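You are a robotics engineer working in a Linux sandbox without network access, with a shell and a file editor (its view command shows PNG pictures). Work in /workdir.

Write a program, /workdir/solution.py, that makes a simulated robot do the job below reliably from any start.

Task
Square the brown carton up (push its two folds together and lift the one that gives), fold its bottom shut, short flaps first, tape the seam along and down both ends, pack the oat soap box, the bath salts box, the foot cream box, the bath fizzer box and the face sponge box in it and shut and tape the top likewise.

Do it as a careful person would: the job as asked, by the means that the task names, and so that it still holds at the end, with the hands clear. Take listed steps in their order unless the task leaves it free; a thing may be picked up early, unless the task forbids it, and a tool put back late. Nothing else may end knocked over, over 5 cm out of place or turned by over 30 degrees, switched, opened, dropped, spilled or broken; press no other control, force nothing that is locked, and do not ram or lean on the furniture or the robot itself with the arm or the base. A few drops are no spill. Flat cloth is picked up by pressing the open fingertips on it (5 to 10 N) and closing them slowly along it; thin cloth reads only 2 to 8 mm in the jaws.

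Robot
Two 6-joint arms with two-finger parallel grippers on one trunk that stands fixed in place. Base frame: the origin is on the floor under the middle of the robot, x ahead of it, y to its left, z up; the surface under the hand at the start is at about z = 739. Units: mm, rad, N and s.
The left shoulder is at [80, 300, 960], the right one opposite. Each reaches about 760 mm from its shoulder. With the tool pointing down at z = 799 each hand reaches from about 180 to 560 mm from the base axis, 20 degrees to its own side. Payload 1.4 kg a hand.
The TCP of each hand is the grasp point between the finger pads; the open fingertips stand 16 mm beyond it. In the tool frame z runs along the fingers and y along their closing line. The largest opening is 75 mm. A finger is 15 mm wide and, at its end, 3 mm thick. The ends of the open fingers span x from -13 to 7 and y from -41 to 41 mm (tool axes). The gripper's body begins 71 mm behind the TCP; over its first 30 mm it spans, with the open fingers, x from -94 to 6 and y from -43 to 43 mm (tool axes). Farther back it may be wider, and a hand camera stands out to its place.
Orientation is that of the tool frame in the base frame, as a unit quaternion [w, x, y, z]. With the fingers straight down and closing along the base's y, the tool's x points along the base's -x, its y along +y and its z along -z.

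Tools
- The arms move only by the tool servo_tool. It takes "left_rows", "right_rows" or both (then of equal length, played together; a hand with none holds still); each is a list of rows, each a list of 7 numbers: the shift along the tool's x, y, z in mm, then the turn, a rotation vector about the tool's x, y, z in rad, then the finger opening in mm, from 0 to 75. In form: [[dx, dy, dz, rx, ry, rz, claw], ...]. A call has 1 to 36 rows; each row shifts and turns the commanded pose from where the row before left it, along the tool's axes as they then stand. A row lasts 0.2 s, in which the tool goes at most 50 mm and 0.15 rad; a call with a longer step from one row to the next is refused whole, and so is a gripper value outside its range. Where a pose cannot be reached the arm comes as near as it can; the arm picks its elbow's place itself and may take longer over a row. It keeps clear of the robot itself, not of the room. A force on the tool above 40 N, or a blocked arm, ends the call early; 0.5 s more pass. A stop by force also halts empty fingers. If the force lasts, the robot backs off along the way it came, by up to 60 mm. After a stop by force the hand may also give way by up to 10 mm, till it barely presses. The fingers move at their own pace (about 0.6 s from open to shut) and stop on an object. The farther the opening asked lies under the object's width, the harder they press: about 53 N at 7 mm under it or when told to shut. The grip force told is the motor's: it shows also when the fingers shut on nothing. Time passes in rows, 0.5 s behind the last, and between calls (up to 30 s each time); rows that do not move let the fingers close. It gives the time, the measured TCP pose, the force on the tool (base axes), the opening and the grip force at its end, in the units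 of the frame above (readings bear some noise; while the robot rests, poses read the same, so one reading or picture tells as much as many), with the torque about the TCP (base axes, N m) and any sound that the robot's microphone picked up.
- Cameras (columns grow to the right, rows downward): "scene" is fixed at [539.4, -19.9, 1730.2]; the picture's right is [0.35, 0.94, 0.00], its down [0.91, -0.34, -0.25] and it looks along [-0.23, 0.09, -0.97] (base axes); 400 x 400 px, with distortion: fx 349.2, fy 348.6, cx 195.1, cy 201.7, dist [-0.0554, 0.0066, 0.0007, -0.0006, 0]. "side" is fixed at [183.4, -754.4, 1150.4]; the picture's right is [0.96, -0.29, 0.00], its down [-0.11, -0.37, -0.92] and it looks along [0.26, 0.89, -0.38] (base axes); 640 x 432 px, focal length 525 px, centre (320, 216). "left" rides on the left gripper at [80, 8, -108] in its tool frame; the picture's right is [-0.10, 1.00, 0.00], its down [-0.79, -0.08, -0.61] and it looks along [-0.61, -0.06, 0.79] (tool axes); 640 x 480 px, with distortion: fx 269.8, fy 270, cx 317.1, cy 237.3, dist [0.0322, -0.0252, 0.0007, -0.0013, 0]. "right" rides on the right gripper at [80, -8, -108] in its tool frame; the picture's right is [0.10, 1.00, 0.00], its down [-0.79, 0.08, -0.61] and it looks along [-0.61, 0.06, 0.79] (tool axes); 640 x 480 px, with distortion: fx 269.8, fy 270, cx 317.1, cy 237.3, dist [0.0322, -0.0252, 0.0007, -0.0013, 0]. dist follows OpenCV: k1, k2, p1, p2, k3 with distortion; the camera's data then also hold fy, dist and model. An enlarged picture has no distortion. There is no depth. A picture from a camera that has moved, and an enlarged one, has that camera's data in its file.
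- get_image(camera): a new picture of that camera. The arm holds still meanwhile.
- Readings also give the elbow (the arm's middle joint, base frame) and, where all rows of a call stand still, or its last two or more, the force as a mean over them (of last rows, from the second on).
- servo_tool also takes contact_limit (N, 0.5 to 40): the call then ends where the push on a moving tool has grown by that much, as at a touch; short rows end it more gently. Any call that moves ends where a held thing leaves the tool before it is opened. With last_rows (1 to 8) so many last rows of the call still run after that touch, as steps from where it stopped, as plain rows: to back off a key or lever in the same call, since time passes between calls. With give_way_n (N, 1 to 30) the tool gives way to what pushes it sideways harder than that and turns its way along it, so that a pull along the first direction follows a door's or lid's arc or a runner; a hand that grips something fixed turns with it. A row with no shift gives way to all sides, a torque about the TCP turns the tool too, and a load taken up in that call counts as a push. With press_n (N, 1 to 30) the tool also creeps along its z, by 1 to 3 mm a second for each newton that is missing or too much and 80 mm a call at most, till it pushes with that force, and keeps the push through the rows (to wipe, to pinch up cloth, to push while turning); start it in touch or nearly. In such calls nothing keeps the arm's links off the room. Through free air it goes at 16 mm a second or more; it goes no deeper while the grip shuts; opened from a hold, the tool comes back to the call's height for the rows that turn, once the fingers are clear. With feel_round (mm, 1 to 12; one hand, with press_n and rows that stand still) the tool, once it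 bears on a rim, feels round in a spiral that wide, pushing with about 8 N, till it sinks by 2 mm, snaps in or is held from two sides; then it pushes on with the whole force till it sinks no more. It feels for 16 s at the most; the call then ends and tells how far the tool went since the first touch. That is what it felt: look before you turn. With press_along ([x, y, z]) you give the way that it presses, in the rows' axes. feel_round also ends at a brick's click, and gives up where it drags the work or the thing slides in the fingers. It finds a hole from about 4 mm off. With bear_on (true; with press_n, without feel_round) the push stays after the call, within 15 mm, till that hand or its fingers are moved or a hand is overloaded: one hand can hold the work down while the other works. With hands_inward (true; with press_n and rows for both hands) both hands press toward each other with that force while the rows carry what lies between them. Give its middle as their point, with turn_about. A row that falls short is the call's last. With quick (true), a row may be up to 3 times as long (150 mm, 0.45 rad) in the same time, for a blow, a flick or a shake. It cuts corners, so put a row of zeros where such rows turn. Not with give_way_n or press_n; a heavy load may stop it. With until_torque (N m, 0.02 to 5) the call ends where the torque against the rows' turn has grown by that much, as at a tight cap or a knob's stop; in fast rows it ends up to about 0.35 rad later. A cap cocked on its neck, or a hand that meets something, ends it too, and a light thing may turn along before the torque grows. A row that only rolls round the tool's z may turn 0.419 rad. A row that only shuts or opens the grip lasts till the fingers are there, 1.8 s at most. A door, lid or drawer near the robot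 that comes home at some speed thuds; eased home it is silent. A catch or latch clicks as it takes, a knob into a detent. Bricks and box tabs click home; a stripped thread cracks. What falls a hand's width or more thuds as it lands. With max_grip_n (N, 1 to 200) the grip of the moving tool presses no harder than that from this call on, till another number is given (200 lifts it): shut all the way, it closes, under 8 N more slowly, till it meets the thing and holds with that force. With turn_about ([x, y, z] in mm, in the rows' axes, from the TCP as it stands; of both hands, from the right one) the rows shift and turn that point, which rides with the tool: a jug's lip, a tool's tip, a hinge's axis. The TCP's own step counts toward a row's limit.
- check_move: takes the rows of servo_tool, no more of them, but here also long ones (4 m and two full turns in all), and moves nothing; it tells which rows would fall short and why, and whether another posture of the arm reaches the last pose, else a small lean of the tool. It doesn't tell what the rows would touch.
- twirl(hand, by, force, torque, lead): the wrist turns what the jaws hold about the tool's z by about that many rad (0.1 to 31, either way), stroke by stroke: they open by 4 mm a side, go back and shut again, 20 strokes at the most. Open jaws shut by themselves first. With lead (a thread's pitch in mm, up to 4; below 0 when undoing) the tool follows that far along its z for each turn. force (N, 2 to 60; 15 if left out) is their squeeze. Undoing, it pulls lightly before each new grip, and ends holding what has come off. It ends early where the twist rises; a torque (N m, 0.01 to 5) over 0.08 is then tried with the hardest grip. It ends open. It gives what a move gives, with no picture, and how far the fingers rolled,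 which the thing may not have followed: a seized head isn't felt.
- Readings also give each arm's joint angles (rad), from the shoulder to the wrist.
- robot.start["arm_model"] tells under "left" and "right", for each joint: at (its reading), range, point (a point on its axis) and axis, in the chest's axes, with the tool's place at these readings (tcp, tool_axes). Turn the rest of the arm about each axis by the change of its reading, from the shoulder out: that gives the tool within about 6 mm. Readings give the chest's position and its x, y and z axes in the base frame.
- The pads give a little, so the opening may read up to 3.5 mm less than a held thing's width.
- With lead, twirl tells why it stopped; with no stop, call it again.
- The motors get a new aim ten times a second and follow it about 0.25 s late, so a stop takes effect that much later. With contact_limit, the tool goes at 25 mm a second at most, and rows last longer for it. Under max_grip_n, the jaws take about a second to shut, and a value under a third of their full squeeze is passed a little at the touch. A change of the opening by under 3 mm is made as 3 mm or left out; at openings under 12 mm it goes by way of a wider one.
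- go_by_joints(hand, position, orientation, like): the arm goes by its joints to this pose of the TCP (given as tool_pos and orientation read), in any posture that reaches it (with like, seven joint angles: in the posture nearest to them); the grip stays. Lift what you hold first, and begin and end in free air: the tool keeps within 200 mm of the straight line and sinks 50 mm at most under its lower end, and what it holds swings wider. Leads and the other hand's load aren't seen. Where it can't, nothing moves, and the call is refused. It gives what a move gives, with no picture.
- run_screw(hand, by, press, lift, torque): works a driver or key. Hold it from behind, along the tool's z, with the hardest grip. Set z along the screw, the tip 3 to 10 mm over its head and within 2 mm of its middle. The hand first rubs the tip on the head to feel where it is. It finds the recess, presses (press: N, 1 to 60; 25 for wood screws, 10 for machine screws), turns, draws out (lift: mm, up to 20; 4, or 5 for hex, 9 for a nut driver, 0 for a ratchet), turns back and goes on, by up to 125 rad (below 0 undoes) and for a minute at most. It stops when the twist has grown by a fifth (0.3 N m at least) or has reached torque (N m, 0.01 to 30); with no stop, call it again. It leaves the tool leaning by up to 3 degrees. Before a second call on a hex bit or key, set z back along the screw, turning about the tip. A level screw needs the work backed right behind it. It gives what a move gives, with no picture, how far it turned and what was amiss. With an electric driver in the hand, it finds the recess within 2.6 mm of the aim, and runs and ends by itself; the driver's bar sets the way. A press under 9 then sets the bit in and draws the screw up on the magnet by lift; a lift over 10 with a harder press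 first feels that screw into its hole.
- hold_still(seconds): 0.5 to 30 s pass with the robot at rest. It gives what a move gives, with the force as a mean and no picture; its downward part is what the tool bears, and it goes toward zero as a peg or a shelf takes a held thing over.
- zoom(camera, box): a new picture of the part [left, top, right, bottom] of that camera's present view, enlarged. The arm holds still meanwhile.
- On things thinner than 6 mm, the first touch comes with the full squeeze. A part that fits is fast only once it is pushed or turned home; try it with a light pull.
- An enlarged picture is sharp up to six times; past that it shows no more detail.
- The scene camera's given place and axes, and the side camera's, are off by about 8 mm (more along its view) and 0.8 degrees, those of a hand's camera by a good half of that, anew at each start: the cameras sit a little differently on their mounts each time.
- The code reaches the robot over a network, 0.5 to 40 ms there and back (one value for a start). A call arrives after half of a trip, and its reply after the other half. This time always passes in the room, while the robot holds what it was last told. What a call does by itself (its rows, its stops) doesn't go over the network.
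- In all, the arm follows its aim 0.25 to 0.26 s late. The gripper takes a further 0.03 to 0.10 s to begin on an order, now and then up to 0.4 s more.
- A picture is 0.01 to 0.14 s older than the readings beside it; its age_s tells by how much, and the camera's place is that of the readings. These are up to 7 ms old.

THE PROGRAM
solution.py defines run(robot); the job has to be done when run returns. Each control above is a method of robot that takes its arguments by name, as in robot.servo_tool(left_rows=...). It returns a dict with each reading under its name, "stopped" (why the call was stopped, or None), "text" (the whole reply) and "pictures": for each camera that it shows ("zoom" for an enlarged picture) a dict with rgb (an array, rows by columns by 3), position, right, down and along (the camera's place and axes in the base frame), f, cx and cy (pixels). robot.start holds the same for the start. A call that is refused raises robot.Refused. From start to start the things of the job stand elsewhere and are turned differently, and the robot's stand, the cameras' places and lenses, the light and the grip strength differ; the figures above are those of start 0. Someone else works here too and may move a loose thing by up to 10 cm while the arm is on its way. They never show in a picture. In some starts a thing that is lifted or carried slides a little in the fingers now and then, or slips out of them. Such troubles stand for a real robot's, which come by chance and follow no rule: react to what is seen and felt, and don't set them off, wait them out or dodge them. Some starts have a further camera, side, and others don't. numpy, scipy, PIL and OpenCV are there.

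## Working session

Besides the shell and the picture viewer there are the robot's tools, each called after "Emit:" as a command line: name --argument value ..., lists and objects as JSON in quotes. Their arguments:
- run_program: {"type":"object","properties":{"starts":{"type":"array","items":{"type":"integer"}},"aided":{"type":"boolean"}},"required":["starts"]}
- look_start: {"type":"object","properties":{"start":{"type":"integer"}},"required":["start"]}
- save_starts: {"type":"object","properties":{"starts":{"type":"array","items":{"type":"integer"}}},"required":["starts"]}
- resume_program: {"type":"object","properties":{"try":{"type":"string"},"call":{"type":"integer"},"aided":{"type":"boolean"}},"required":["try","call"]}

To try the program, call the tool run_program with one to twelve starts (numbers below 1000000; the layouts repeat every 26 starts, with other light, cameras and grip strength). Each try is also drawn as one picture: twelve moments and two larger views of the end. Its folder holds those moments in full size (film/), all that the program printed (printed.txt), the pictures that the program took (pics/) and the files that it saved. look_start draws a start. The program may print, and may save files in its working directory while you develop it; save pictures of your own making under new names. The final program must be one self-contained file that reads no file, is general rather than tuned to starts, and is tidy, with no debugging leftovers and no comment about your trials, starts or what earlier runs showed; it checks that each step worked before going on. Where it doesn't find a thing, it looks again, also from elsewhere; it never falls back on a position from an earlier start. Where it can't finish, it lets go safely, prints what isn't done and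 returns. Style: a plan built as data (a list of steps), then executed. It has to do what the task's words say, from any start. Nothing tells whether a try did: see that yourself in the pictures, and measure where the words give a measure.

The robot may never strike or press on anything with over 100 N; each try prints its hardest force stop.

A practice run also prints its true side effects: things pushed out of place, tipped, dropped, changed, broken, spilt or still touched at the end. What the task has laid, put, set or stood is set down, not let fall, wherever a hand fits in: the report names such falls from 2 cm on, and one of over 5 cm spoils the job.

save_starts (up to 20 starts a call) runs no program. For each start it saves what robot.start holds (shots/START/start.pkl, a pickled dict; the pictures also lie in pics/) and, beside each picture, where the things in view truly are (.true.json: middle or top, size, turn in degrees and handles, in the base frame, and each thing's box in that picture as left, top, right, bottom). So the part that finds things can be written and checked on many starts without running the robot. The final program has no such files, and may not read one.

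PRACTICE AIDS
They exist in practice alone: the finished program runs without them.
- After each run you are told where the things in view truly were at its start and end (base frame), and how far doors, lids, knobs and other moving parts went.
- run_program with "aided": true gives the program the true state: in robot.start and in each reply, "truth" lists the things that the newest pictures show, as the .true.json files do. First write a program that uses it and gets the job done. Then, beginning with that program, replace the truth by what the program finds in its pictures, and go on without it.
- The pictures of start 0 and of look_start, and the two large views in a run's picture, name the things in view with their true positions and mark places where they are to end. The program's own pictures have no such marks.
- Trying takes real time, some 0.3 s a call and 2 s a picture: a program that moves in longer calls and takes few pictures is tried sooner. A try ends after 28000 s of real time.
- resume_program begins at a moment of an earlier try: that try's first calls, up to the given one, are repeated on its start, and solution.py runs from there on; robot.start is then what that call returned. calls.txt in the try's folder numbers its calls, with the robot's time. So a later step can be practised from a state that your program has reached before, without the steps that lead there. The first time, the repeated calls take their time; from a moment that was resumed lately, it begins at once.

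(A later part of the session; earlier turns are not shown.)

```bash
cd /workdir && cat src/f_job.py
```

```text
from e_paths import *

# ---------------------------------------------------------------- the job

SURVEY = [(-0.03, 0.13, 2.53, -0.35, 1.13, 1.62), (-0.01, 0.46, 1.95, 0.53, 0.68, 1.43),
          (1.0, 0.56, 0.96, 1.33, 1.82, 1.69), (0.84, 0.83, 0.83, 1.18, 1.72, -0.83),
          (0.89, -0.08, 2.62, 0, 2.41, -1.8), (0.24, 0.25, 1.26, 1.36, 1.21, -1.45)]
EASY = 0.25
MOVES = sorted((0.08 * any((x, y, yaw)) + math.hypot(x, y, 2 * yaw) / 3000, x, y, yaw)
               for x in range(-180, 181, 30) for y in range(-240, 241, 40) for yaw in range(-80, 81, 8))
SWINGS = sorted(range(-72, 73, 12), key=abs)
Ways = namedtuple("Ways", "make options load", defaults=(NO_LOAD,))
Ways.__doc__ = "The paths make(*option) that would do a thing, with this load in the right hand."


def ways(make, *choices, load=NO_LOAD):
    return Ways(make, list(itertools.product(*choices)), load)


class Job:
    def __init__(self, robot):
        self.rig = Rig(robot)
        self.eyes = Eyes(self.rig)
        self.table = self.height = self.flat = self.carton = self.gun = self.gun_home = None
        self.gifts = {}

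    def note(self, *what, **how):  # DEV
        pass  # DEV

    # ------------------------------------------------------------ looking

    def survey(self):
        rig, eyes, height = self.rig, self.eyes, 739
        rig.blocks = {"table": Block(Pose((900, 0, 750)), vec(750, 1200, 80)),
                      "leaflet": Block(Pose((800, 0, 850)), vec(240, 900, 400)),
                      "wall": Block(Pose((400, 580, 1000)), vec(900, 200, 900))}
        rig.park("right", "left")
        views = [eyes.look("scene", vec(520, y, height), 560) for y in (-330, 0, 330)]
        more = []
        for h, target in (("left", vec(500, 330, height)), ("right", vec(430, -520, height))):
            for q in SURVEY:
                rig.travel(h, Aim(tool_pose(h, q), 75))
                more.append(eyes.look(h))
            eyes.peer(h, target, 390)
            views.append(eyes.look(h))
            rig.park(h)
            views.append(eyes.look(h))
        self.height = eyes.calibrate(views + more, height)[0]
        self.note("survey", views=views + more)  # DEV
        self.table = table = find_table(views + more, self.height)
        rig.blocks = {"table": table, "leaflet": find_leaflet(views, table),
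                      "wall": Block(table.pose @ Pose((0, table.half[1] + 200, 0)), vec(1500, 200, 1500))}
        self.see_gun(views)
        self.gun_home = self.gun
        for name in GIFTS:
            self.see_gift(name, views)
        gifts = np.mean([pose.p for pose in self.gifts.values()], 0)
        for name, size, (x, y, _) in (("gift tray", (190, 280, 12), gifts),
                                      ("tape tray", (170, 335, 12), self.gun @ (-140, 50, 0))):
            rig.blocks[name] = find_tray(views, size, Pose((x, y, self.height + 6)))
        x, y, _ = (gifts + self.gun @ HANDLE) / 2
        self.flat = level(x, y, self.height + 7, heading(self.gun @ HUB - gifts))
        self.see_flat(views)

    def see_gun(self, views):
        self.gun = find_gun(views, self.table)
        self.mark_gun()

    def mark_gun(self):
        self.rig.blocks["gun"] = Block(self.gun @ Pose((-75, 51, 0)), vec(87, 64, 29))
        self.rig.blocks["handle"] = Block(self.gun @ Pose(HANDLE), vec(63, 11, 16))

    def see_gift(self, name, views):
        self.gifts[name] = find_gift(views, self.table, GIFTS[name], self.gun @ HUB)
        self.rig.blocks[name] = Block(self.gifts[name], GIFTS[name].size / 2)

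    def see_flat(self, views=None):
        self.flat = find_flat(views or self.eyes.watch(self.flat.p, 500), self.flat, 120)
        self.rig.blocks["carton"] = flat_shape(self.flat)[0]

    def expect(self, carton):
        self.carton = carton
        self.rig.blocks["carton"] = carton.bounds()

    # ------------------------------------------------------------ choosing

    def rate(self, ways, ignore=(), **limits):
        arm = self.rig.arms["right"]
        load, arm.load = arm.load, ways.load
        best = self.rig.best(ways.make, ways.options, ("carton", "other arm", *ignore), **limits)
        arm.load = load
        return best

    def choose(self, purpose, ways, ignore=()):
        ease, option, paths = self.rate(ways, ignore, least=-0.15, enough=EASY + 0.1)
        self.note(purpose, ease=ease, option=option)  # DEV
        if not paths:
            raise Failed("the arms have no room for " + purpose)
        return paths

    def room(self, block):
        """How far a block on the table is from the table's edge and from other things."""
        points = stretches([block]).mean(1)
        inside = (self.table.half - np.abs(self.table.pose.inverse() @ points))[:, :2].min()
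        balls = np.column_stack([points, np.full(len(points), 8)])
        others = [b for name, b in self.rig.blocks.items() if name not in ("table", "carton")]
        return min(inside, *(block_gap(balls, other) for other in others + ROBOT_BLOCKS))

    def station(self, pose, space, needs):
        """A pose near this one with room for space(pose), where all of needs(pose) can be done."""
        best, found = -0.3, pose
        for cost, x, y, yaw in MOVES:
            least = best + cost
            if least >= EASY:
                break
            at = Pose(pose.p + (x, y, 0), turn(UP, yaw) @ pose.R)
            ease = min(EASY, *(self.room(block) / 80 for block in space(at)))
            for need in needs(at) if ease > least else ():
                ease = min(ease, self.rate(need, ["table"], enough=ease, least=least)[0])
                if ease <= least:
                    break
            if ease > least:
                best, found = ease - cost, at
        self.note("station", ease=best, option=(*found.p[:2], heading(found.R[:, 0]), found is pose or norm(found.p - pose.p)))  # DEV
        return found, best

    def approach(self, paths):
        """Bring the hands to the first aims of their paths, and an idle one out of the way."""
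        rig = self.rig
        for h in SIDE:
            if h not in paths and not rig.arms[h].load.weight:
                rig.park(h)
        for h, path in paths.items():
            rig.travel(h, path[0])

    def follow(self, paths, first=1, last=None, **options):
        self.rig.move({h: path[first:last] for h, path in paths.items()}, **options)

    # ------------------------------------------------------------ squaring

    @staticmethod
    def squarings(flat):
        def whole(*option):
            paths = squaring(flat, *option)
            return {h: path[1:3] + path[6::3] for h, path in paths.items()}
        return ways(whole, (42, 36, 30), (0.2, 0, 0.4), (0, -20, 20))

    @staticmethod
    def reachings(lying):
        def reach(hand, swing, flip):
            pose = flap_grasp(lying.pose + -15 * UP, -1, -22, swing, flip)
            return {hand: [Aim(pose + lying.pose.R @ (0, -17, 42), 70), Aim(pose, 70)]}
        return Ways(reach, [(h, swing, 1 if swing > 0 else -1) for h in SIDE for swing in SWINGS])

    def slide_flat(self):
        goal, _ = self.station(self.flat, lambda at: [Block(at, vec(190, 100, 4)),
                                                   Block(at @ Pose((-150, 0, 45)), vec(80, 100, 5))],
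                            lambda at: [self.squarings(at), self.reachings(squared(at))])
        if apart(goal, self.flat) < 1:
            return
        way = 180 if abs(heading(self.flat.R[:, 0]) + 90) < 90 else 0
        paths = self.choose("moving the flat carton",
                            ways(functools.partial(sliding, self.flat, goal), (way, 90, 270), (0, -50, 50),
                                 (10, 25, 40), (10, 25, 40)), ["table"])
        self.approach(paths)
        self.follow(paths, speed=12)
        self.flat = goal
        self.see_flat()

    def square(self):
        rig, flat = self.rig, self.flat
        option = self.rate(self.squarings(flat), ["table"], enough=0.2)[1]
        paths = squaring(flat, *option)
        self.approach(paths)
        self.follow(paths, 1, 2, speed=10, rest=2)
        felt = {h: (rig.pose(h).p - paths[h][1].pose.p) * UP for h in SIDE}
        paths = {h: [aim._replace(pose=aim.pose + felt[h]) for aim in path] for h, path in paths.items()}
        self.note("touch", option=option)  # DEV

        def go(k, lift, force=1):
            left, right = paths["left"][k], paths["right"][k]
            rig.move({"left": left, "right": Aim(right.pose + lift * UP, 0, force * right.force)}, 8, rest=1)
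            return norm(rig.pose("right") @ TIP - rig.pose("left") @ TIP)

        lift = 5.5
        for _ in range(6):
            go(1, lift, 0)
            lag = lift + (paths["right"][1].pose @ TIP - rig.pose("right") @ TIP)[2]
            go(1, lift + lag, 0)
            if go(2, lift + lag) < 366 or (shut := go(3, lift)) < 335:
                self.note("slipped", option=lift, snap=None)  # DEV
                go(1, 20, 0)
                lift -= 2.5
                continue
            self.follow(paths, 4, 6, speed=8)
            self.note("open", option=(lift, lag, shut, go(6, 0)), snap=None)  # DEV
            if go(6, 0) < shut - 8:
                break
            go(3, lift)
            lift += 1.5
        else:
            go(1, 20, 0)
            raise Failed("the carton's folds do not give")
        self.follow(paths, 7, speed=10)
        self.note("square", snap=flat.p)  # DEV
        onward = overbending(flat, Aim(rig.pose("right")))
        self.follow(onward, 0, 1, speed=6, rest=1)
        rig.shift("left", flat.R @ (-20, 0, 20))
        rig.shift("left", flat.R @ (-110, -40, 130))
        self.follow(onward, 1, 4, speed=10)
        self.note("over", snap=flat.p)  # DEV
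        rig.wait(8)
        self.follow(onward, 4, speed=12)
        self.expect(squared(flat))
        self.see_carton()

    # ------------------------------------------------------------ standing and folding

    @staticmethod
    def short_foldings(carton):
        return ways(functools.partial(short_folding, carton.top), (0, 10, 20, 30))

    @staticmethod
    def long_foldings(carton, side):
        return ways(functools.partial(long_folding, carton, side), SIDE, ROOFS)

    def stand(self):
        lying = self.carton
        foot = 54 if lying.below else 126
        edge = Pose((0, 79, -foot))
        upright = level(*(lying.pose @ edge.p)[:2], self.height, heading(lying.pose.R[:, 0])) @ edge.inverse()

        def standings(at):
            return ways(functools.partial(standing, lying.pose, at, foot), SIDE,
                        SWINGS, (1, -1))

        for later in (self.closings, lambda carton: []):
            goal, ease = self.station(upright + (lying.pose.p - upright.p) * (1, 1, 0),
                                      lambda at: [lying._replace(pose=at).bounds()],
                                      lambda at: [self.short_foldings(Carton(at)), *later(Carton(at)), standings(at)])
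            if ease > 0.08:
                break
        paths = self.choose("standing the carton up", standings(goal))
        self.approach(paths)
        self.follow(paths, 1, 4, rest=2)
        self.note("grip", snap=lying.pose.p)  # DEV
        self.follow(paths, 4, -2, speed=18)
        self.follow(paths, -2, -1, rest=2)
        self.follow(paths, -1)
        self.expect(lying._replace(pose=goal))
        self.see_carton()

    def bring(self, needs):
        """Move the standing carton to where the hands can do what is needed."""
        carton = self.carton

        def carryings(at):
            return ways(functools.partial(carrying, carton.pose, at, 4), SIDE, (1, -1),
                        sorted(range(-45, 46, 15), key=abs), (1, -1))

        goal, _ = self.station(carton.pose, lambda at: [carton._replace(pose=at).bounds()],
                            lambda at: needs(carton._replace(pose=at)))
        if apart(goal, carton.pose) < 1:
            return
        paths = self.choose("moving the carton", carryings(goal))
        self.approach(paths)
        self.follow(paths, 1, 3, rest=2)
        self.follow(paths, 3, -1, speed=15, rest=2)
        self.follow(paths, -1)
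        self.expect(carton._replace(pose=goal))
        self.see_carton()

    def fold_short(self):
        self.bring(lambda carton: [self.short_foldings(carton)])
        paths = self.choose("the short flaps", self.short_foldings(self.carton))
        self.approach(paths)
        self.follow(paths, speed=10)
        self.note("in", snap=self.carton.pose.p)  # DEV
        self.rig.wait(15)
        self.rig.move({h: [Aim(aim.pose, 0) for aim in path[-2:3:-1]] for h, path in paths.items()}, 15)
        self.expect(self.carton._replace(flaps=(90, 0, 90, 0)))
        self.rig.move({h: Aim(arm.aim.pose + 45 * UP, 0) for h, arm in self.rig.arms.items()})
        self.see_carton()

    def tapings(self, carton):
        grasp = gun_grasp(8, -1)

        def whole(lean):
            right = taping(carton.top, grasp)["right"]
            right = [right[k] for k in (0, 3, 5, 8, 11)]
            parked = Aim(self.rig.arms["left"].pose_at(ASIDE), 0)
            return {"left": holding(carton.top, lean)["left"][::2] + [parked] * 2, "right": right}
        return ways(whole, (35, 25, 45), load=gun_load(grasp))

    def closings(self, carton):
        return [self.tapings(carton), self.long_foldings(carton, 1),
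                self.long_foldings(carton._replace(flaps=(90, 45, 90, 0)), -1)]

    def fold_long(self):
        self.bring(self.closings)
        for side in (1, -1):
            paths = self.choose("a long flap", self.long_foldings(self.carton, side))
            self.approach(paths)
            self.follow(paths, 1, -1, speed=10)
            self.note("long", snap=self.carton.pose.p)  # DEV
            self.rig.wait(10)
            self.follow(paths, -1, speed=14)
            flaps = list(self.carton.flaps)
            flaps[2 - side] = 45
            self.expect(self.carton._replace(flaps=tuple(flaps)))
            self.see_carton()

    # ------------------------------------------------------------ taping

    def lift_gun(self, grasp):
        rig, pose = self.rig, self.gun @ grasp
        rig.travel("right", Aim(pose + 80 * UP, 60))
        rig.move({"right": [Aim(pose, 60), Aim(pose, 0)]}, 15, rest=3)
        rig.arms["right"].load = gun_load(grasp)
        self.grasp = grasp
        del rig.blocks["gun"], rig.blocks["handle"]
        rig.shift("right", 60 * UP, speed=15)
        self.note("gun", snap=pose.p)  # DEV

    def lay_gun(self, gun):
        rig, pose = self.rig, gun @ self.grasp
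        rig.travel("right", Aim(pose + 55 * UP, 0))
        rig.move({"right": Aim(pose + 12 * UP, 0)}, 15)
        rig.arms["right"].load = NO_LOAD
        rig.move({"right": Aim(pose, 0)}, 4, rest=1)
        rig.grip("right", 60)
        rig.shift("right", 90 * UP)
        self.gun = gun
        self.mark_gun()
        self.eyes.peer("right", gun @ (-150, 40, 0), 330)
        self.see_gun([self.eyes.look("right"), self.eyes.look("scene", gun @ (-150, 40, 0))])

    def turn_gun(self):
        """Lay the gun across its tray, where the wrist can take it the right way round."""
        def turned(yaw, shift):
            return self.gun_home @ Pose(HUB + (0, shift, 0), turn(UP, yaw)) @ Pose(-HUB)

        def both(yaw, shift, lean):
            poses = [self.gun @ gun_grasp(lean, 1), turned(yaw, shift) @ gun_grasp(lean, 1),
                     turned(yaw, shift) @ gun_grasp(8, -1)]
            return {"right": [Aim(pose + up * UP, 60) for pose in poses for up in (0, 80)]}

        ease, (yaw, shift, lean), _ = self.rate(ways(both, range(50, 131, 10), (-15,), (0, 15, 30)),
                                                ["gun", "handle", "table", "tape tray"], enough=EASY)
        self.note("turn gun", ease=ease, option=(yaw, lean))  # DEV
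        self.lift_gun(gun_grasp(lean, 1))
        self.lay_gun(turned(yaw, shift))

    def tape(self):
        rig, top = self.rig, self.carton.top
        lean, = self.rate(self.tapings(self.carton), enough=EASY)[1]
        hold = holding(top, lean, 37.5 * (sin(self.carton.flaps[3]) - sin(self.carton.flaps[1])))
        self.lift_gun(gun_grasp(8, -1))
        self.approach(hold)
        self.follow(hold, speed=10, rest=2)
        self.note("held", snap=top.p)  # DEV
        self.expect(self.carton._replace(flaps=(90,) * 4))
        self.see_carton([self.eyes.look("scene", top.p), self.eyes.look("left")])

    def tape2(self):
        rig, top = self.rig, self.carton.top
        run = taping(top, self.grasp)
        rig.travel("right", run["right"][0])
        self.note("ready", snap=top.p, views=[self.eyes.look(c) for c in SIDE] + [self.eyes.look("scene", top.p)])  # DEV
        self.follow(run, 1, 2, speed=8)
        self.note("wall1", snap=top.p)  # DEV
        self.follow(run, 2, 7, speed=8)
        self.note("half", snap=top.p)  # DEV
        rig.shift("left", 60 * UP, speed=12)
        rig.travel("left", Aim(rig.arms["left"].pose_at(ASIDE), 75))
        for k in range(7, 12):
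            self.follow(run, k, k + 1, speed=8)
            self.note(k, snap=top.p)  # DEV


ASIDE = vec(-0.3, -0.6, 2.1, 1.1, 1.57, 0)


def squared(flat):
    return Carton(flat @ Pose((-75, 0, 72), axes(-EY, -EX)))


def apart(a, b):
    """How far two poses lie apart, with a degree counted as 2 mm."""
    return norm(a.p - b.p) + 2 * np.degrees(norm(turn_vector(a.R.T @ b.R)))
```

```bash
cd /workdir && cat src/c_vision.py
```

```text
from b_motion import *

# ---------------------------------------------------------------- pictures


class View:
    """A picture, the camera's pose, and the balls of the arms that may hide things in it."""

    def __init__(self, camera, picture, balls):
        self.camera = camera
        self.rgb = np.asarray(picture["rgb"], np.uint8)
        self.given = self.pose = Pose(picture["position"], axes(picture["along"], picture["right"]))
        self.focal = vec(picture["f"], picture.get("fy", picture["f"]))
        self.centre = vec(picture["cx"], picture["cy"])
        self.distortion = vec(*picture.get("dist", np.zeros(5)))
        self.size = vec(*self.rgb.shape[1::-1])
        self.balls, self.free = balls, None

    def masked(self):
        """Work out how far the sight is free in each cell of 8 by 8 pixels."""
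        grid = np.mgrid[4:self.size[0]:8, 4:self.size[1]:8].T
        centres, radii = self.pose.inverse() @ self.balls[:, :3], self.balls[:, 3] + 7
        along = self.rays(grid.reshape(-1, 2)) @ centres.T
        hit = (norm(centres) ** 2 - along ** 2 < radii ** 2) & (along > radii)
        self.free = np.where(hit, along, 1e5).min(1).reshape(grid.shape[:2])
        return self

    def rays(self, pixels):
        """Unit rays in the camera's axes."""
        flat = ((pixels - self.centre) / self.focal)[:, None]
        flat = cv2.undistortPoints(flat, np.eye(3), self.distortion)[:, 0]
        return unit(np.column_stack([flat, np.ones(len(flat))]))

    def pixels(self, points):
        x, y, z = np.moveaxis(self.pose.inverse() @ points, -1, 0)
        x, y = x / np.maximum(z, 1), y / np.maximum(z, 1)
        k1, k2, p1, p2, k3 = self.distortion
        r2 = np.minimum(x * x + y * y, 3)
        gain = 1 + r2 * (k1 + r2 * (k2 + r2 * k3)) + np.clip(2 * p1 * y + 2 * p2 * x, -0.1, 0.1)
        return np.stack([x * gain + p2 * r2, y * gain + p1 * r2], -1) * self.focal + self.centre

    def sees(self, points):
        pixels = self.pixels(points)
        cell = (np.clip(pixels, 0, self.size - 5) // 8).astype(int)
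        inside = ((pixels > 2) & (pixels < self.size - 3)).all(-1)
        return inside & (norm(points - self.pose.p) < self.free[cell[..., 1], cell[..., 0]])

    def colours(self, points):
        return sample(self.rgb, self.pixels(points))


def sample(image, pixels):
    """The image's values at an array of (column, row)."""
    shape = pixels.shape[:-1]
    flat = np.resize(np.clip(pixels, -9, 9999), (int(np.prod(shape)) // 1000 + 1, 1000, 2))
    values = cv2.remap(image, flat.astype(np.float32), None, cv2.INTER_LINEAR,
                       borderMode=cv2.BORDER_REPLICATE)
    return values.reshape(-1, *image.shape[2:])[:int(np.prod(shape))].reshape(shape + image.shape[2:])


def ground(low, high, z, step):
    """A level grid of points."""
    x, y = np.mgrid[low[0]:high[0]:step, low[1]:high[1]:step]
    return np.dstack([x, y, np.full(x.shape, z)])


# ---------------------------------------------------------------- calibration

def features(view, height):
    """Rays and descriptors of the marks in a picture, and in its likeness from straight above."""
    sift = cv2.SIFT_create(2000, contrastThreshold=0.008, edgeThreshold=8)
    grid = ground((150, -650), (850, 650), height, 1.25)
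    seen = cv2.erode(view.sees(grid).astype(np.uint8), np.ones((9, 9)))
    clear = np.kron(view.free > 2000, np.ones((8, 8))).astype(np.uint8)
    pixels, descriptors = [np.zeros((0, 2))], [np.zeros((0, 128), np.float32)]
    for image, mask in ((view.rgb, clear), (view.colours(grid), seen)):
        keys, found = sift.detectAndCompute(cv2.cvtColor(image, cv2.COLOR_RGB2GRAY), mask)
        if keys:
            at = np.array([key.pt for key in keys]) - 0.25
            pixels.append(at if mask is clear else view.pixels(sample(grid, at)))
            descriptors.append(np.sqrt(found / found.sum(1, keepdims=True)))
    return view.rays(np.vstack(pixels)), np.vstack(descriptors)


def matches(views, height):
    """Marks seen in two views: both views' numbers and both rays."""
    found = [features(view, height) for view in views]
    pairs = []
    for i, j in itertools.combinations(range(len(views)), 2):
        (rays_i, marks_i), (rays_j, marks_j) = found[i], found[j]
        base = views[j].pose.p - views[i].pose.p
        if norm(base) < 40:
            continue
        alike = marks_i @ marks_j.T
        a = np.flatnonzero(alike.argmax(0)[alike.argmax(1)] == np.arange(len(alike)))
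        b = alike[a].argmax(1)
        second = np.where(rays_j[b] @ rays_j.T < cos(1), alike[a], 0).max(1)
        skew = np.cross(rays_i[a] @ views[i].pose.R.T, rays_j[b] @ views[j].pose.R.T) @ unit(base)
        good = (1 - alike[a, b] < 0.6 * (1 - second)) & (np.abs(skew) < 0.2)
        a, b = rays_i[a[good]], rays_j[b[good]]
        pairs.append((np.full(len(a), i), np.full(len(a), j), a, b))
    return [np.concatenate(part) for part in zip(*pairs)]


def adjust(errors, spread, scales, x=None):
    """Robust least squares for numbers that are expected to lie within their spread of zero."""
    x = np.zeros(len(spread)) if x is None else x
    steps = np.diag(spread)[spread > 0]
    for scale in scales:
        e = errors(x)
        slopes = np.array([errors(x + 0.001 * step) - e for step in steps]) / 0.001
        weighted = slopes / (1 + (e / scale) ** 2) ** 2 / scale ** 2
        x = x - np.linalg.solve(weighted @ slopes.T + np.eye(len(steps)),
                                weighted @ e + x[spread > 0] / spread[spread > 0]) @ steps
    return x


def nudge(numbers):
    return Pose(numbers[:3], cv2.Rodrigues(numbers[3:])[0])


class Eyes:
    """The cameras. For each it keeps the given mount and how the true one differs from that."""

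    HOME = vec(0, 0.3, 1.58, 1.26, 1.57, 0)

    def __init__(self, rig):
        self.rig = rig
        first = {c: self.view(c, rig.robot.start["pictures"][c]) for c in ("scene", *SIDE)}
        self.scene = first["scene"]
        self.mounts = {h: rig.read_pose(h).inverse() @ first[h].given for h in SIDE}
        self.slips = {c: Pose() for c in first}

    def view(self, camera, picture):
        rig = self.rig
        balls = [arm.balls(rig.angles(h), round(rig.width(h)))[0] for h, arm in rig.arms.items()]
        return View(camera, picture, np.vstack(balls))

    def angles(self, view):
        return joints(view.camera, view.given @ self.mounts[view.camera].inverse())[0]

    def look(self, camera, at=None, span=400):
        """A new view; with a point to look at, an enlarged one about so many mm wide."""
        if at is None:
            picture = self.rig.robot.get_image(camera=camera)["pictures"][camera]
        else:
            half = int(min(span / 2 * self.scene.focal[0] / norm(at - self.scene.pose.p),
                           *self.scene.size / 2))
            u, v = np.clip(self.scene.pixels(at), half, self.scene.size - half).astype(int).tolist()
            box = [u - half, v - half, u + half, v + half]
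            picture = self.rig.robot.zoom(camera=camera, box=box)["pictures"]["zoom"]
        view = self.view(camera, picture)
        if camera in SIDE:
            view.pose = self.rig.arms[camera].pose_at(self.angles(view)) @ self.mounts[camera]
        view.pose = view.pose @ self.slips[camera]
        return view.masked()

    def peer(self, hand, target, distance, slants=(0, 35), near=()):
        """Point a hand's camera at a target, at a slant from the vertical within a range."""
        mount = self.mounts[hand]

        def over(R):
            sight = R @ mount.R @ unit((0, -0.35, 1))
            if cos(slants[1]) <= -sight[2] <= cos(slants[0]):
                return {hand: [Aim(Pose(target - sight * distance - R @ mount.p, R), 75, ZERO, near)]}

        paths = self.rig.best(over, zip(TURNS), least=0.05)[2]
        if paths:
            self.rig.travel(hand, paths[hand][0])
        else:
            self.rig.park(hand)

    def watch(self, target, span=440):
        """Views of a place from the scene camera and, from beside its sight, the empty hands."""
        way = self.scene.pose.p - target
        sight = Block(Pose(target + way / 2, axes(way, EX)), vec(span / 3, span / 3, norm(way) / 2))
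        hands = [h for h, arm in self.rig.arms.items() if not arm.load.weight]
        for h in sorted(hands, key=lambda h: norm(self.rig.pose(h).p - target)):
            self.peer(h, target, span, (30, 65), [sight])
        return [self.look("scene", target, span), *map(self.look, hands)]

    def calibrate(self, views, height):
        """Correct arms, cameras and views so that the views agree.

        Gives the table's height and the places of the marks that were seen twice.
        """
        i, j, rays_i, rays_j = matches(views, height)
        angles = [self.angles(v) if v.camera in SIDE else None for v in views]
        spread = np.concatenate([[12], [4, 4, 8] + [0.008] * 3, [2.5, 2.5, 5, 0.004, 0.004, 0.004] * 2,
                                 [0.008, 0.012, 0.025, 0.06, 0.03, 0.06] * 2, ([3] * 3 + [0.01] * 3) * 2,
                                 [0.002] * 6 * len(views)])

        def unpack(x):
            parts = x[1:].reshape(-1, 6)
            self.slips = dict(zip(("scene", *SIDE), map(nudge, parts[:3])))
            for (h, arm), offsets, base in zip(self.rig.arms.items(), parts[3:5], parts[5:7]):
                home, bent = forward(h, [self.HOME, self.HOME + offsets])[0]
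                arm.offsets, arm.base = offsets, Pose(home) @ nudge(base) @ Pose(-bent)
            for view, q, play in zip(views, angles, parts[7:]):
                c = view.camera
                pose = view.given if q is None else self.rig.arms[c].pose_at(q + play) @ self.mounts[c]
                view.pose = pose @ self.slips[c]
            return np.array([v.pose.p for v in views]), np.array([v.pose.R for v in views])

        def meet(x):
            """How far (pixels) each pair of rays is from meeting, and from doing so on the table."""
            p, R = unpack(x)
            a, b = np.einsum("nij,nj->ni", R[i], rays_i), np.einsum("nij,nj->ni", R[j], rays_j)
            normal, by_a, by_b = np.cross(a, b), np.cross(p[j] - p[i], a), np.cross(p[j] - p[i], b)
            far_a, far_b = ((by * normal).sum(1) / norm(normal) ** 2 for by in (by_b, by_a))
            points = (p[i] + far_a[:, None] * a + p[j] + far_b[:, None] * b) / 2
            return (400 * (by_a * b).sum(1) / np.hypot(norm(by_a), norm(by_b)),
                    400 * (points[:, 2] - height - x[0]) * norm(normal) / np.hypot(far_a, far_b), points)

        x = adjust(lambda x: meet(x)[0], spread * (np.arange(len(spread)) < 43), (60, 30, 15, 8, 4, 3))
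        x = adjust(lambda x: meet(x)[0], spread, (4, 2, 1.5), x)
        apart, _, points = meet(x)
        good = np.abs(apart) < 1.5
        level = good & (np.abs(points[:, 2] - height) < 35)
        if level.sum() < 100:
            raise Failed("the cameras find too few marks in common")
        x[0] = np.percentile(points[level, 2], 25) - height
        used = np.concatenate([good, level])
        x = adjust(lambda x: np.concatenate(meet(x)[:2])[used], spread, (1.5, 1, 1, 1), x)
        points = meet(x)[2]
        self.x = x  # DEV
        for h, arm in self.rig.arms.items():
            arm.aim = arm.aim._replace(pose=arm.pose_at(joints(h, arm.command)[0]))
        self.scene.pose = self.scene.given @ self.slips["scene"]
        return height + x[0], points[good]
```

```bash
cd /workdir && cat src/d_find.py
```

```text
from c_vision import *

# ---------------------------------------------------------------- finding things

Tint = namedtuple("Tint", "red blue width")
Tint.__doc__ = "The logarithms of red and of blue over green, and how far the hue may stray."
Gift = namedtuple("Gift", "size tint")
WOOD, RED = Tint(0.3, -0.55, 0.13), Tint(1.15, -0.15, 0.35)
GIFTS = {"oat soap box": Gift(vec(82, 52, 32), Tint(0.2, -0.85, 0.12)),
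         "bath salts box": Gift(vec(90, 50, 38), Tint(-0.85, 0.0, 0.18)),
         "foot cream box": Gift(vec(115, 36, 32), Tint(0.36, 0.56, 0.2)),
         "bath fizzer box": Gift(vec(50, 50, 40), Tint(0.64, -0.64, 0.13)),
         "face sponge box": Gift(vec(55, 45, 30), Tint(-0.46, -0.48, 0.2))}
HUB, HANDLE = vec(-105, 60, 26), vec(-230, 33, 0)


def tones(view):
    return np.log(cv2.GaussianBlur(view.rgb.astype(np.float32), None, 0.8) + 4)


@functools.lru_cache(maxsize=32)
def likeness(view, tint):
    """How near each pixel is to a tint, with the picture's colour cast judged by the wood."""
    red, green, blue = cv2.split(tones(view))
    colour = red - green + 1j * (blue - green)
    wood, wanted = complex(*WOOD[:2]), complex(*tint[:2])
    woody = colour[np.abs(colour / wood - 1) < 0.4] / wood
    if len(woody) > colour.size / 10:
        colour -= 1j * wood * np.median(woody.imag)
    share = colour / wanted
    apart = ((share.real - 1) / 0.5) ** 2 + (share.imag * abs(wanted) / tint.width) ** 2
    return 1 / (1 + apart ** 3)


def consensus(views, tint, points):
    """The mean likeness of the points to a tint, and the number of views that show them."""
    seen = np.array([view.sees(points) for view in views])
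    like = np.array([sample(likeness(view, tint), view.pixels(points)) for view in views])
    return (like * seen).sum(0) / np.maximum(seen.sum(0), 1), seen.sum(0)


def level(x, y, z, yaw):
    return Pose((x, y, z), turn(UP, yaw))


@functools.lru_cache(maxsize=None)
def rim(*half):
    """The ends of short stretches along the edges of a block."""
    ends = []
    for axis in np.flatnonzero(half):
        count = math.ceil(half[axis] / 13)
        step = np.eye(3)[axis] * half[axis] / count
        places = [np.unique([-h, h]) for h in half]
        places[axis] = step[axis] * np.arange(1 - count, count, 2)
        ends += [(p - step, p + step) for p in itertools.product(*places)]
    return np.array(ends)


def stretches(blocks):
    return np.vstack([block.pose @ rim(*block.half) for block in blocks])


def in_sight(view, points, blocks):
    free = view.sees(points)
    for block in blocks:
        eye, way = block.pose.inverse() @ view.pose.p, (points - view.pose.p) @ block.pose.R + 1e-9
        half = np.maximum(block.half - 1, 0.01) * np.sign(way)
        enter, leave = ((-half - eye) / way).max(-1), ((half - eye) / way).min(-1)
        free &= (enter > leave) | (leave < 0) | ((1 - enter) * norm(way) < 3)
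    return free


class Tracer:
    """Lays the edges of blocks over those in some views."""

    def __init__(self, views, tint=None, screens=()):
        self.views, self.screens, self.fields = views, list(screens), []
        for view in views:
            if tint:
                image = cv2.morphologyEx(likeness(view, tint), cv2.MORPH_CLOSE, np.ones((5, 5)))
                image = cv2.GaussianBlur(image, None, 1)[..., None] / 3
            else:
                image = tones(view) / 1.7
            down, right = np.gradient(image, axis=(0, 1))
            doubled = np.square(right + 1j * down).sum(-1)
            slope = np.sqrt(np.abs(doubled)).astype(np.float32) + 1e-6
            field = doubled / slope / np.hypot(cv2.dilate(slope, np.ones((5, 5))), 0.025)
            self.fields.append(np.dstack([field.real, field.imag]).astype(np.float32))

    def shown(self, blocks):
        """Each view, its edge field, its pixels to a mm, and the stretches that it shows."""
        ends = stretches(blocks)
        for view, field in zip(self.views, self.fields):
            chosen = in_sight(view, ends.mean(1), blocks + self.screens) & view.sees(ends).all(1)
            chosen &= norm(np.diff(view.pixels(ends), axis=1))[:, 0] > 3
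            if chosen.any():
                yield view, field, view.focal[0] / norm(ends.mean((0, 1)) - view.pose.p), chosen

    @staticmethod
    def response(field, ends, count):
        """How much of an edge runs between each two pixels."""
        a, b = ends[..., 0, :], ends[..., 1, :]
        x, y = np.moveaxis(unit(b - a + 1e-6), -1, 0)
        mean = sum(sample(field, a + (b - a) * (k + 0.5) / count) for k in range(count)) / count
        return mean[..., 0] * (y * y - x * x) - mean[..., 1] * 2 * x * y

    def search(self, shape, pose, reach, yaws, step=6, keep=3):
        """The best few poses within reach of a guess, for shape(pose)."""
        shifts = ground((-reach, -reach), (reach + 1, reach + 1), 0, step)
        scores, blurred = np.zeros((len(yaws), *shifts.shape[:2])), {}
        for score, yaw in zip(scores, yaws):
            blocks = shape(Pose(pose.p, turn(UP, yaw) @ pose.R))
            for view, field, scale, chosen in self.shown(blocks):
                if view not in blurred:
                    blur = 0.5 * step * scale
                    blurred[view] = math.hypot(blur, 1.3) * (cv2.GaussianBlur(field, None, blur)
                                                             - cv2.GaussianBlur(field, None, 4 * blur))
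                ends = stretches(blocks)[chosen] + shifts[:, :, None, None]
                score += (self.response(blurred[view], view.pixels(ends), 2)
                          * view.sees(ends.mean(-2))).sum(-1)
        peaks = np.argwhere(scores == ndimage.maximum_filter(scores, 5))
        peaks = sorted(peaks, key=lambda k: -scores[tuple(k)])[:keep]
        return [Pose(pose.p + shifts[i, j], turn(UP, yaws[k]) @ pose.R) for k, i, j in peaks]

    def snap(self, blocks, reach):
        """For the stretches in each view, the nearest clear edge within so many mm."""
        ends = stretches(blocks)
        for view, field, scale, chosen in self.shown(blocks):
            pixels = view.pixels(ends[chosen])
            normal = unit(pixels[:, 1] - pixels[:, 0])[:, ::-1] * (1, -1)
            offsets = np.linspace(-1, 1, 2 * int(2 * reach * scale) + 3)[:, None]
            moved = pixels + (offsets[..., None] * normal * reach * scale)[:, :, None]
            response = self.response(field, moved, 6)
            best = (response * (1 - 0.4 * offsets ** 2)).argmax(0), np.arange(len(pixels))
            yield view, chosen, moved[best].mean(1), normal / scale, np.maximum(response[best], 0)

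    def support(self, blocks, part=slice(None)):
        """The clearness of the edges along all shown stretches of the blocks, or of a part of them."""
        owner = np.concatenate([np.full(len(rim(*b.half)), k) for k, b in enumerate(blocks)])
        wanted = np.isin(owner, np.arange(len(blocks))[part])
        return np.concatenate([[0]] + [clear[wanted[chosen]] for _, chosen, _, _, clear in self.snap(blocks, 3)])

    def refine(self, shape, spread, reaches=(8, 6, 4, 3)):
        """The numbers with which the edges of shape(numbers) fit best."""
        x = np.zeros(len(spread))
        for reach in reaches:
            found = list(self.snap(shape(x), reach))

            def errors(x):
                middles = stretches(shape(x)).mean(1)
                return np.concatenate([[0]] + [((view.pixels(middles[chosen]) - at) * normal).sum(1)[clear > 0.25]
                                               for view, chosen, at, normal, clear in found])

            x = adjust(errors, vec(*spread), (reach, 0.7 * reach), x)
        return x

    def locate(self, shape, guess, reach, yaws, step=6):
        """The level pose near a guess that fits shape(pose) best, and its support."""
        found = []
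        for rough in self.search(shape, guess, reach, yaws, step):
            def placed(x):
                return Pose(rough.p + (x[0], x[1], 0), turn(UP, x[2]) @ rough.R)
            found.append(placed(self.refine(lambda x: shape(placed(x)), (8, 8, 6))))
        best = max(found, key=lambda pose: self.support(shape(pose)).sum())
        return best, self.support(shape(best)).mean()


def solid(size):
    return lambda pose: [Block(pose, vec(*size) / 2)]


def gun_shape(gun):
    """The red parts of the tape gun: its handle and the rim of its hub."""
    hub = [Block(gun @ level(*HUB, a) @ Pose(34.5 * EX), 9 * EY) for a in range(0, 360, 30)]
    return [Block(gun @ Pose(HANDLE), vec(62, 9.7, 14.5))] + hub


def find_table(views, z):
    """The least rectangle round all wood that is seen at a height."""
    points = ground((0, -1000), (1100, 900), z, 5)
    like, seen = consensus(views, WOOD, points)
    labels, _ = ndimage.label(ndimage.binary_opening(like > 0.5, iterations=2))
    wood = points[labels == 1 + np.bincount(labels.ravel(), minlength=2)[1:].argmax()]
    if len(wood) < 4000:
        raise Failed("the table is not in sight")
    bare = points[(like < 0.3) & (seen > 0)]

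    def bounds(yaw):
        R = turn(UP, yaw)
        low, high = np.percentile(wood @ R, (0.1, 99.9), axis=0)
        return Block(Pose(R @ (low + high) / 2 - 50 * UP, R), (high - low) / 2 + 50 * UP)

    def misfit(block):
        return (np.abs(block.pose.inverse() @ bare) < block.half)[:, :2].all(1).sum()

    return min(map(bounds, range(-40, 50)), key=misfit)


def spot(views, tint, area, height, size, but=None):
    """Where over an area most of a tint is seen at a height, and how much."""
    points = area.pose @ ground(-area.half, area.half, area.half[2] + height, 5)
    like = ndimage.uniform_filter(consensus(views, tint, points)[0], int(size / 5))
    if but is not None:
        like[norm(points - but) < 100] = 0
    return points.reshape(-1, 3)[like.argmax()], like.max()


def find_gift(views, area, gift, roll):
    place, amount = spot(views, gift.tint, area, 7 + gift.size[2] / 2, 30, but=roll)
    if amount > 0.3:
        pose, support = Tracer(views, gift.tint).locate(solid(gift.size), Pose(place), 42, range(0, 180, 10))
        return pose if support > 0.25 else None


def find_gun(views, table):
    place, amount = spot(views, RED, table, 35 + HUB[2], 55)
    if amount > 0.4:
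        hub, support = Tracer(views, RED).locate(lambda hub: gun_shape(hub @ Pose(-HUB)), Pose(place),
                                                 12, range(-180, 180, 3))
        return hub @ Pose(-HUB) if support > 0.25 else None


def find_tray(views, size, guess):
    pose, _ = Tracer(views, WOOD).locate(solid(size), guess, 48, range(0, 180, 4))
    return solid(size)(pose)[0]


def find_leaflet(views, table):
    sheet = solid((298, 420, 0))
    guess = table.pose @ Pose(table.half * (-1, 1, 1) + (500, -550, 130), turn(EY, -60))
    for reach, swing in ((80, 12), (200, 40)):
        pose, support = Tracer(views).locate(sheet, guess, reach, range(-swing, swing + 1, 4), 10)
        if support > 0.55:
            break
    return Block(pose, vec(150, 212, 3))


def find_flat(views, guess, reach):
    tracer = Tracer(views)
    for reach, swing in ((reach, reach // 12 * 4), (200, 60)):
        pose, support = tracer.locate(flat_shape, guess, reach, range(-swing, swing + 1, 4), 8)
        if support > 0.45 and tracer.support(flat_shape(pose), [1, 2]).mean() > 0.4:
            return pose


def flat_shape(flat):
    """The flat carton and the two slots between its upper flaps."""
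    slots = [Block(flat @ Pose((-35, s * 88, 4)), 37 * EY) for s in (-1, 1)]
    return [Block(flat, vec(186, 126, 4))] + slots


class Carton(namedtuple("Carton", "pose flaps below skew", defaults=((0,) * 4, 0, 0))):
    """The squared carton. Its x runs along the long walls, its z to the end that is worked on.

    The flaps there go round from +x (short, long, short, long), in degrees inward;
    below is the angle of those at the other end, and skew how far it is from square.
    """

    @property
    def top(self):
        return self.pose @ Pose(51 * UP)

    def bounds(self):
        low, high = 54 if self.below else 126, 54 + 72 * cos(min(90, *np.abs(self.flaps)))
        return Block(self.pose @ Pose(UP * (high - low) / 2), vec(116, 80, (high + low) / 2))

    def panels(self):
        """Four walls, four flaps at the end that is worked on, four at the other."""
        short = turn(UP, -self.skew)
        sides = [Pose(112 * EX, short), level(*short @ EY * 77, 90)]
        sides = [self.pose @ level(0, 0, 0, yaw) @ side for yaw in (0, 180) for side in sides]
        halves = [vec(0, 77, 47), vec(0, 112, 51)] * 2
        panels = list(map(Block, sides, halves))
        for s, angles in ((1, self.flaps), (-1, [self.below] * 4)):
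            for side, half, angle in zip(sides, halves, angles):
                hinge = side @ Pose(s * half[2] * UP, turn(EY, -s * angle))
                panels.append(Block(hinge @ Pose(s * 37.5 * UP), vec(0, half[1] - 3, 37.5)))
        return panels
```

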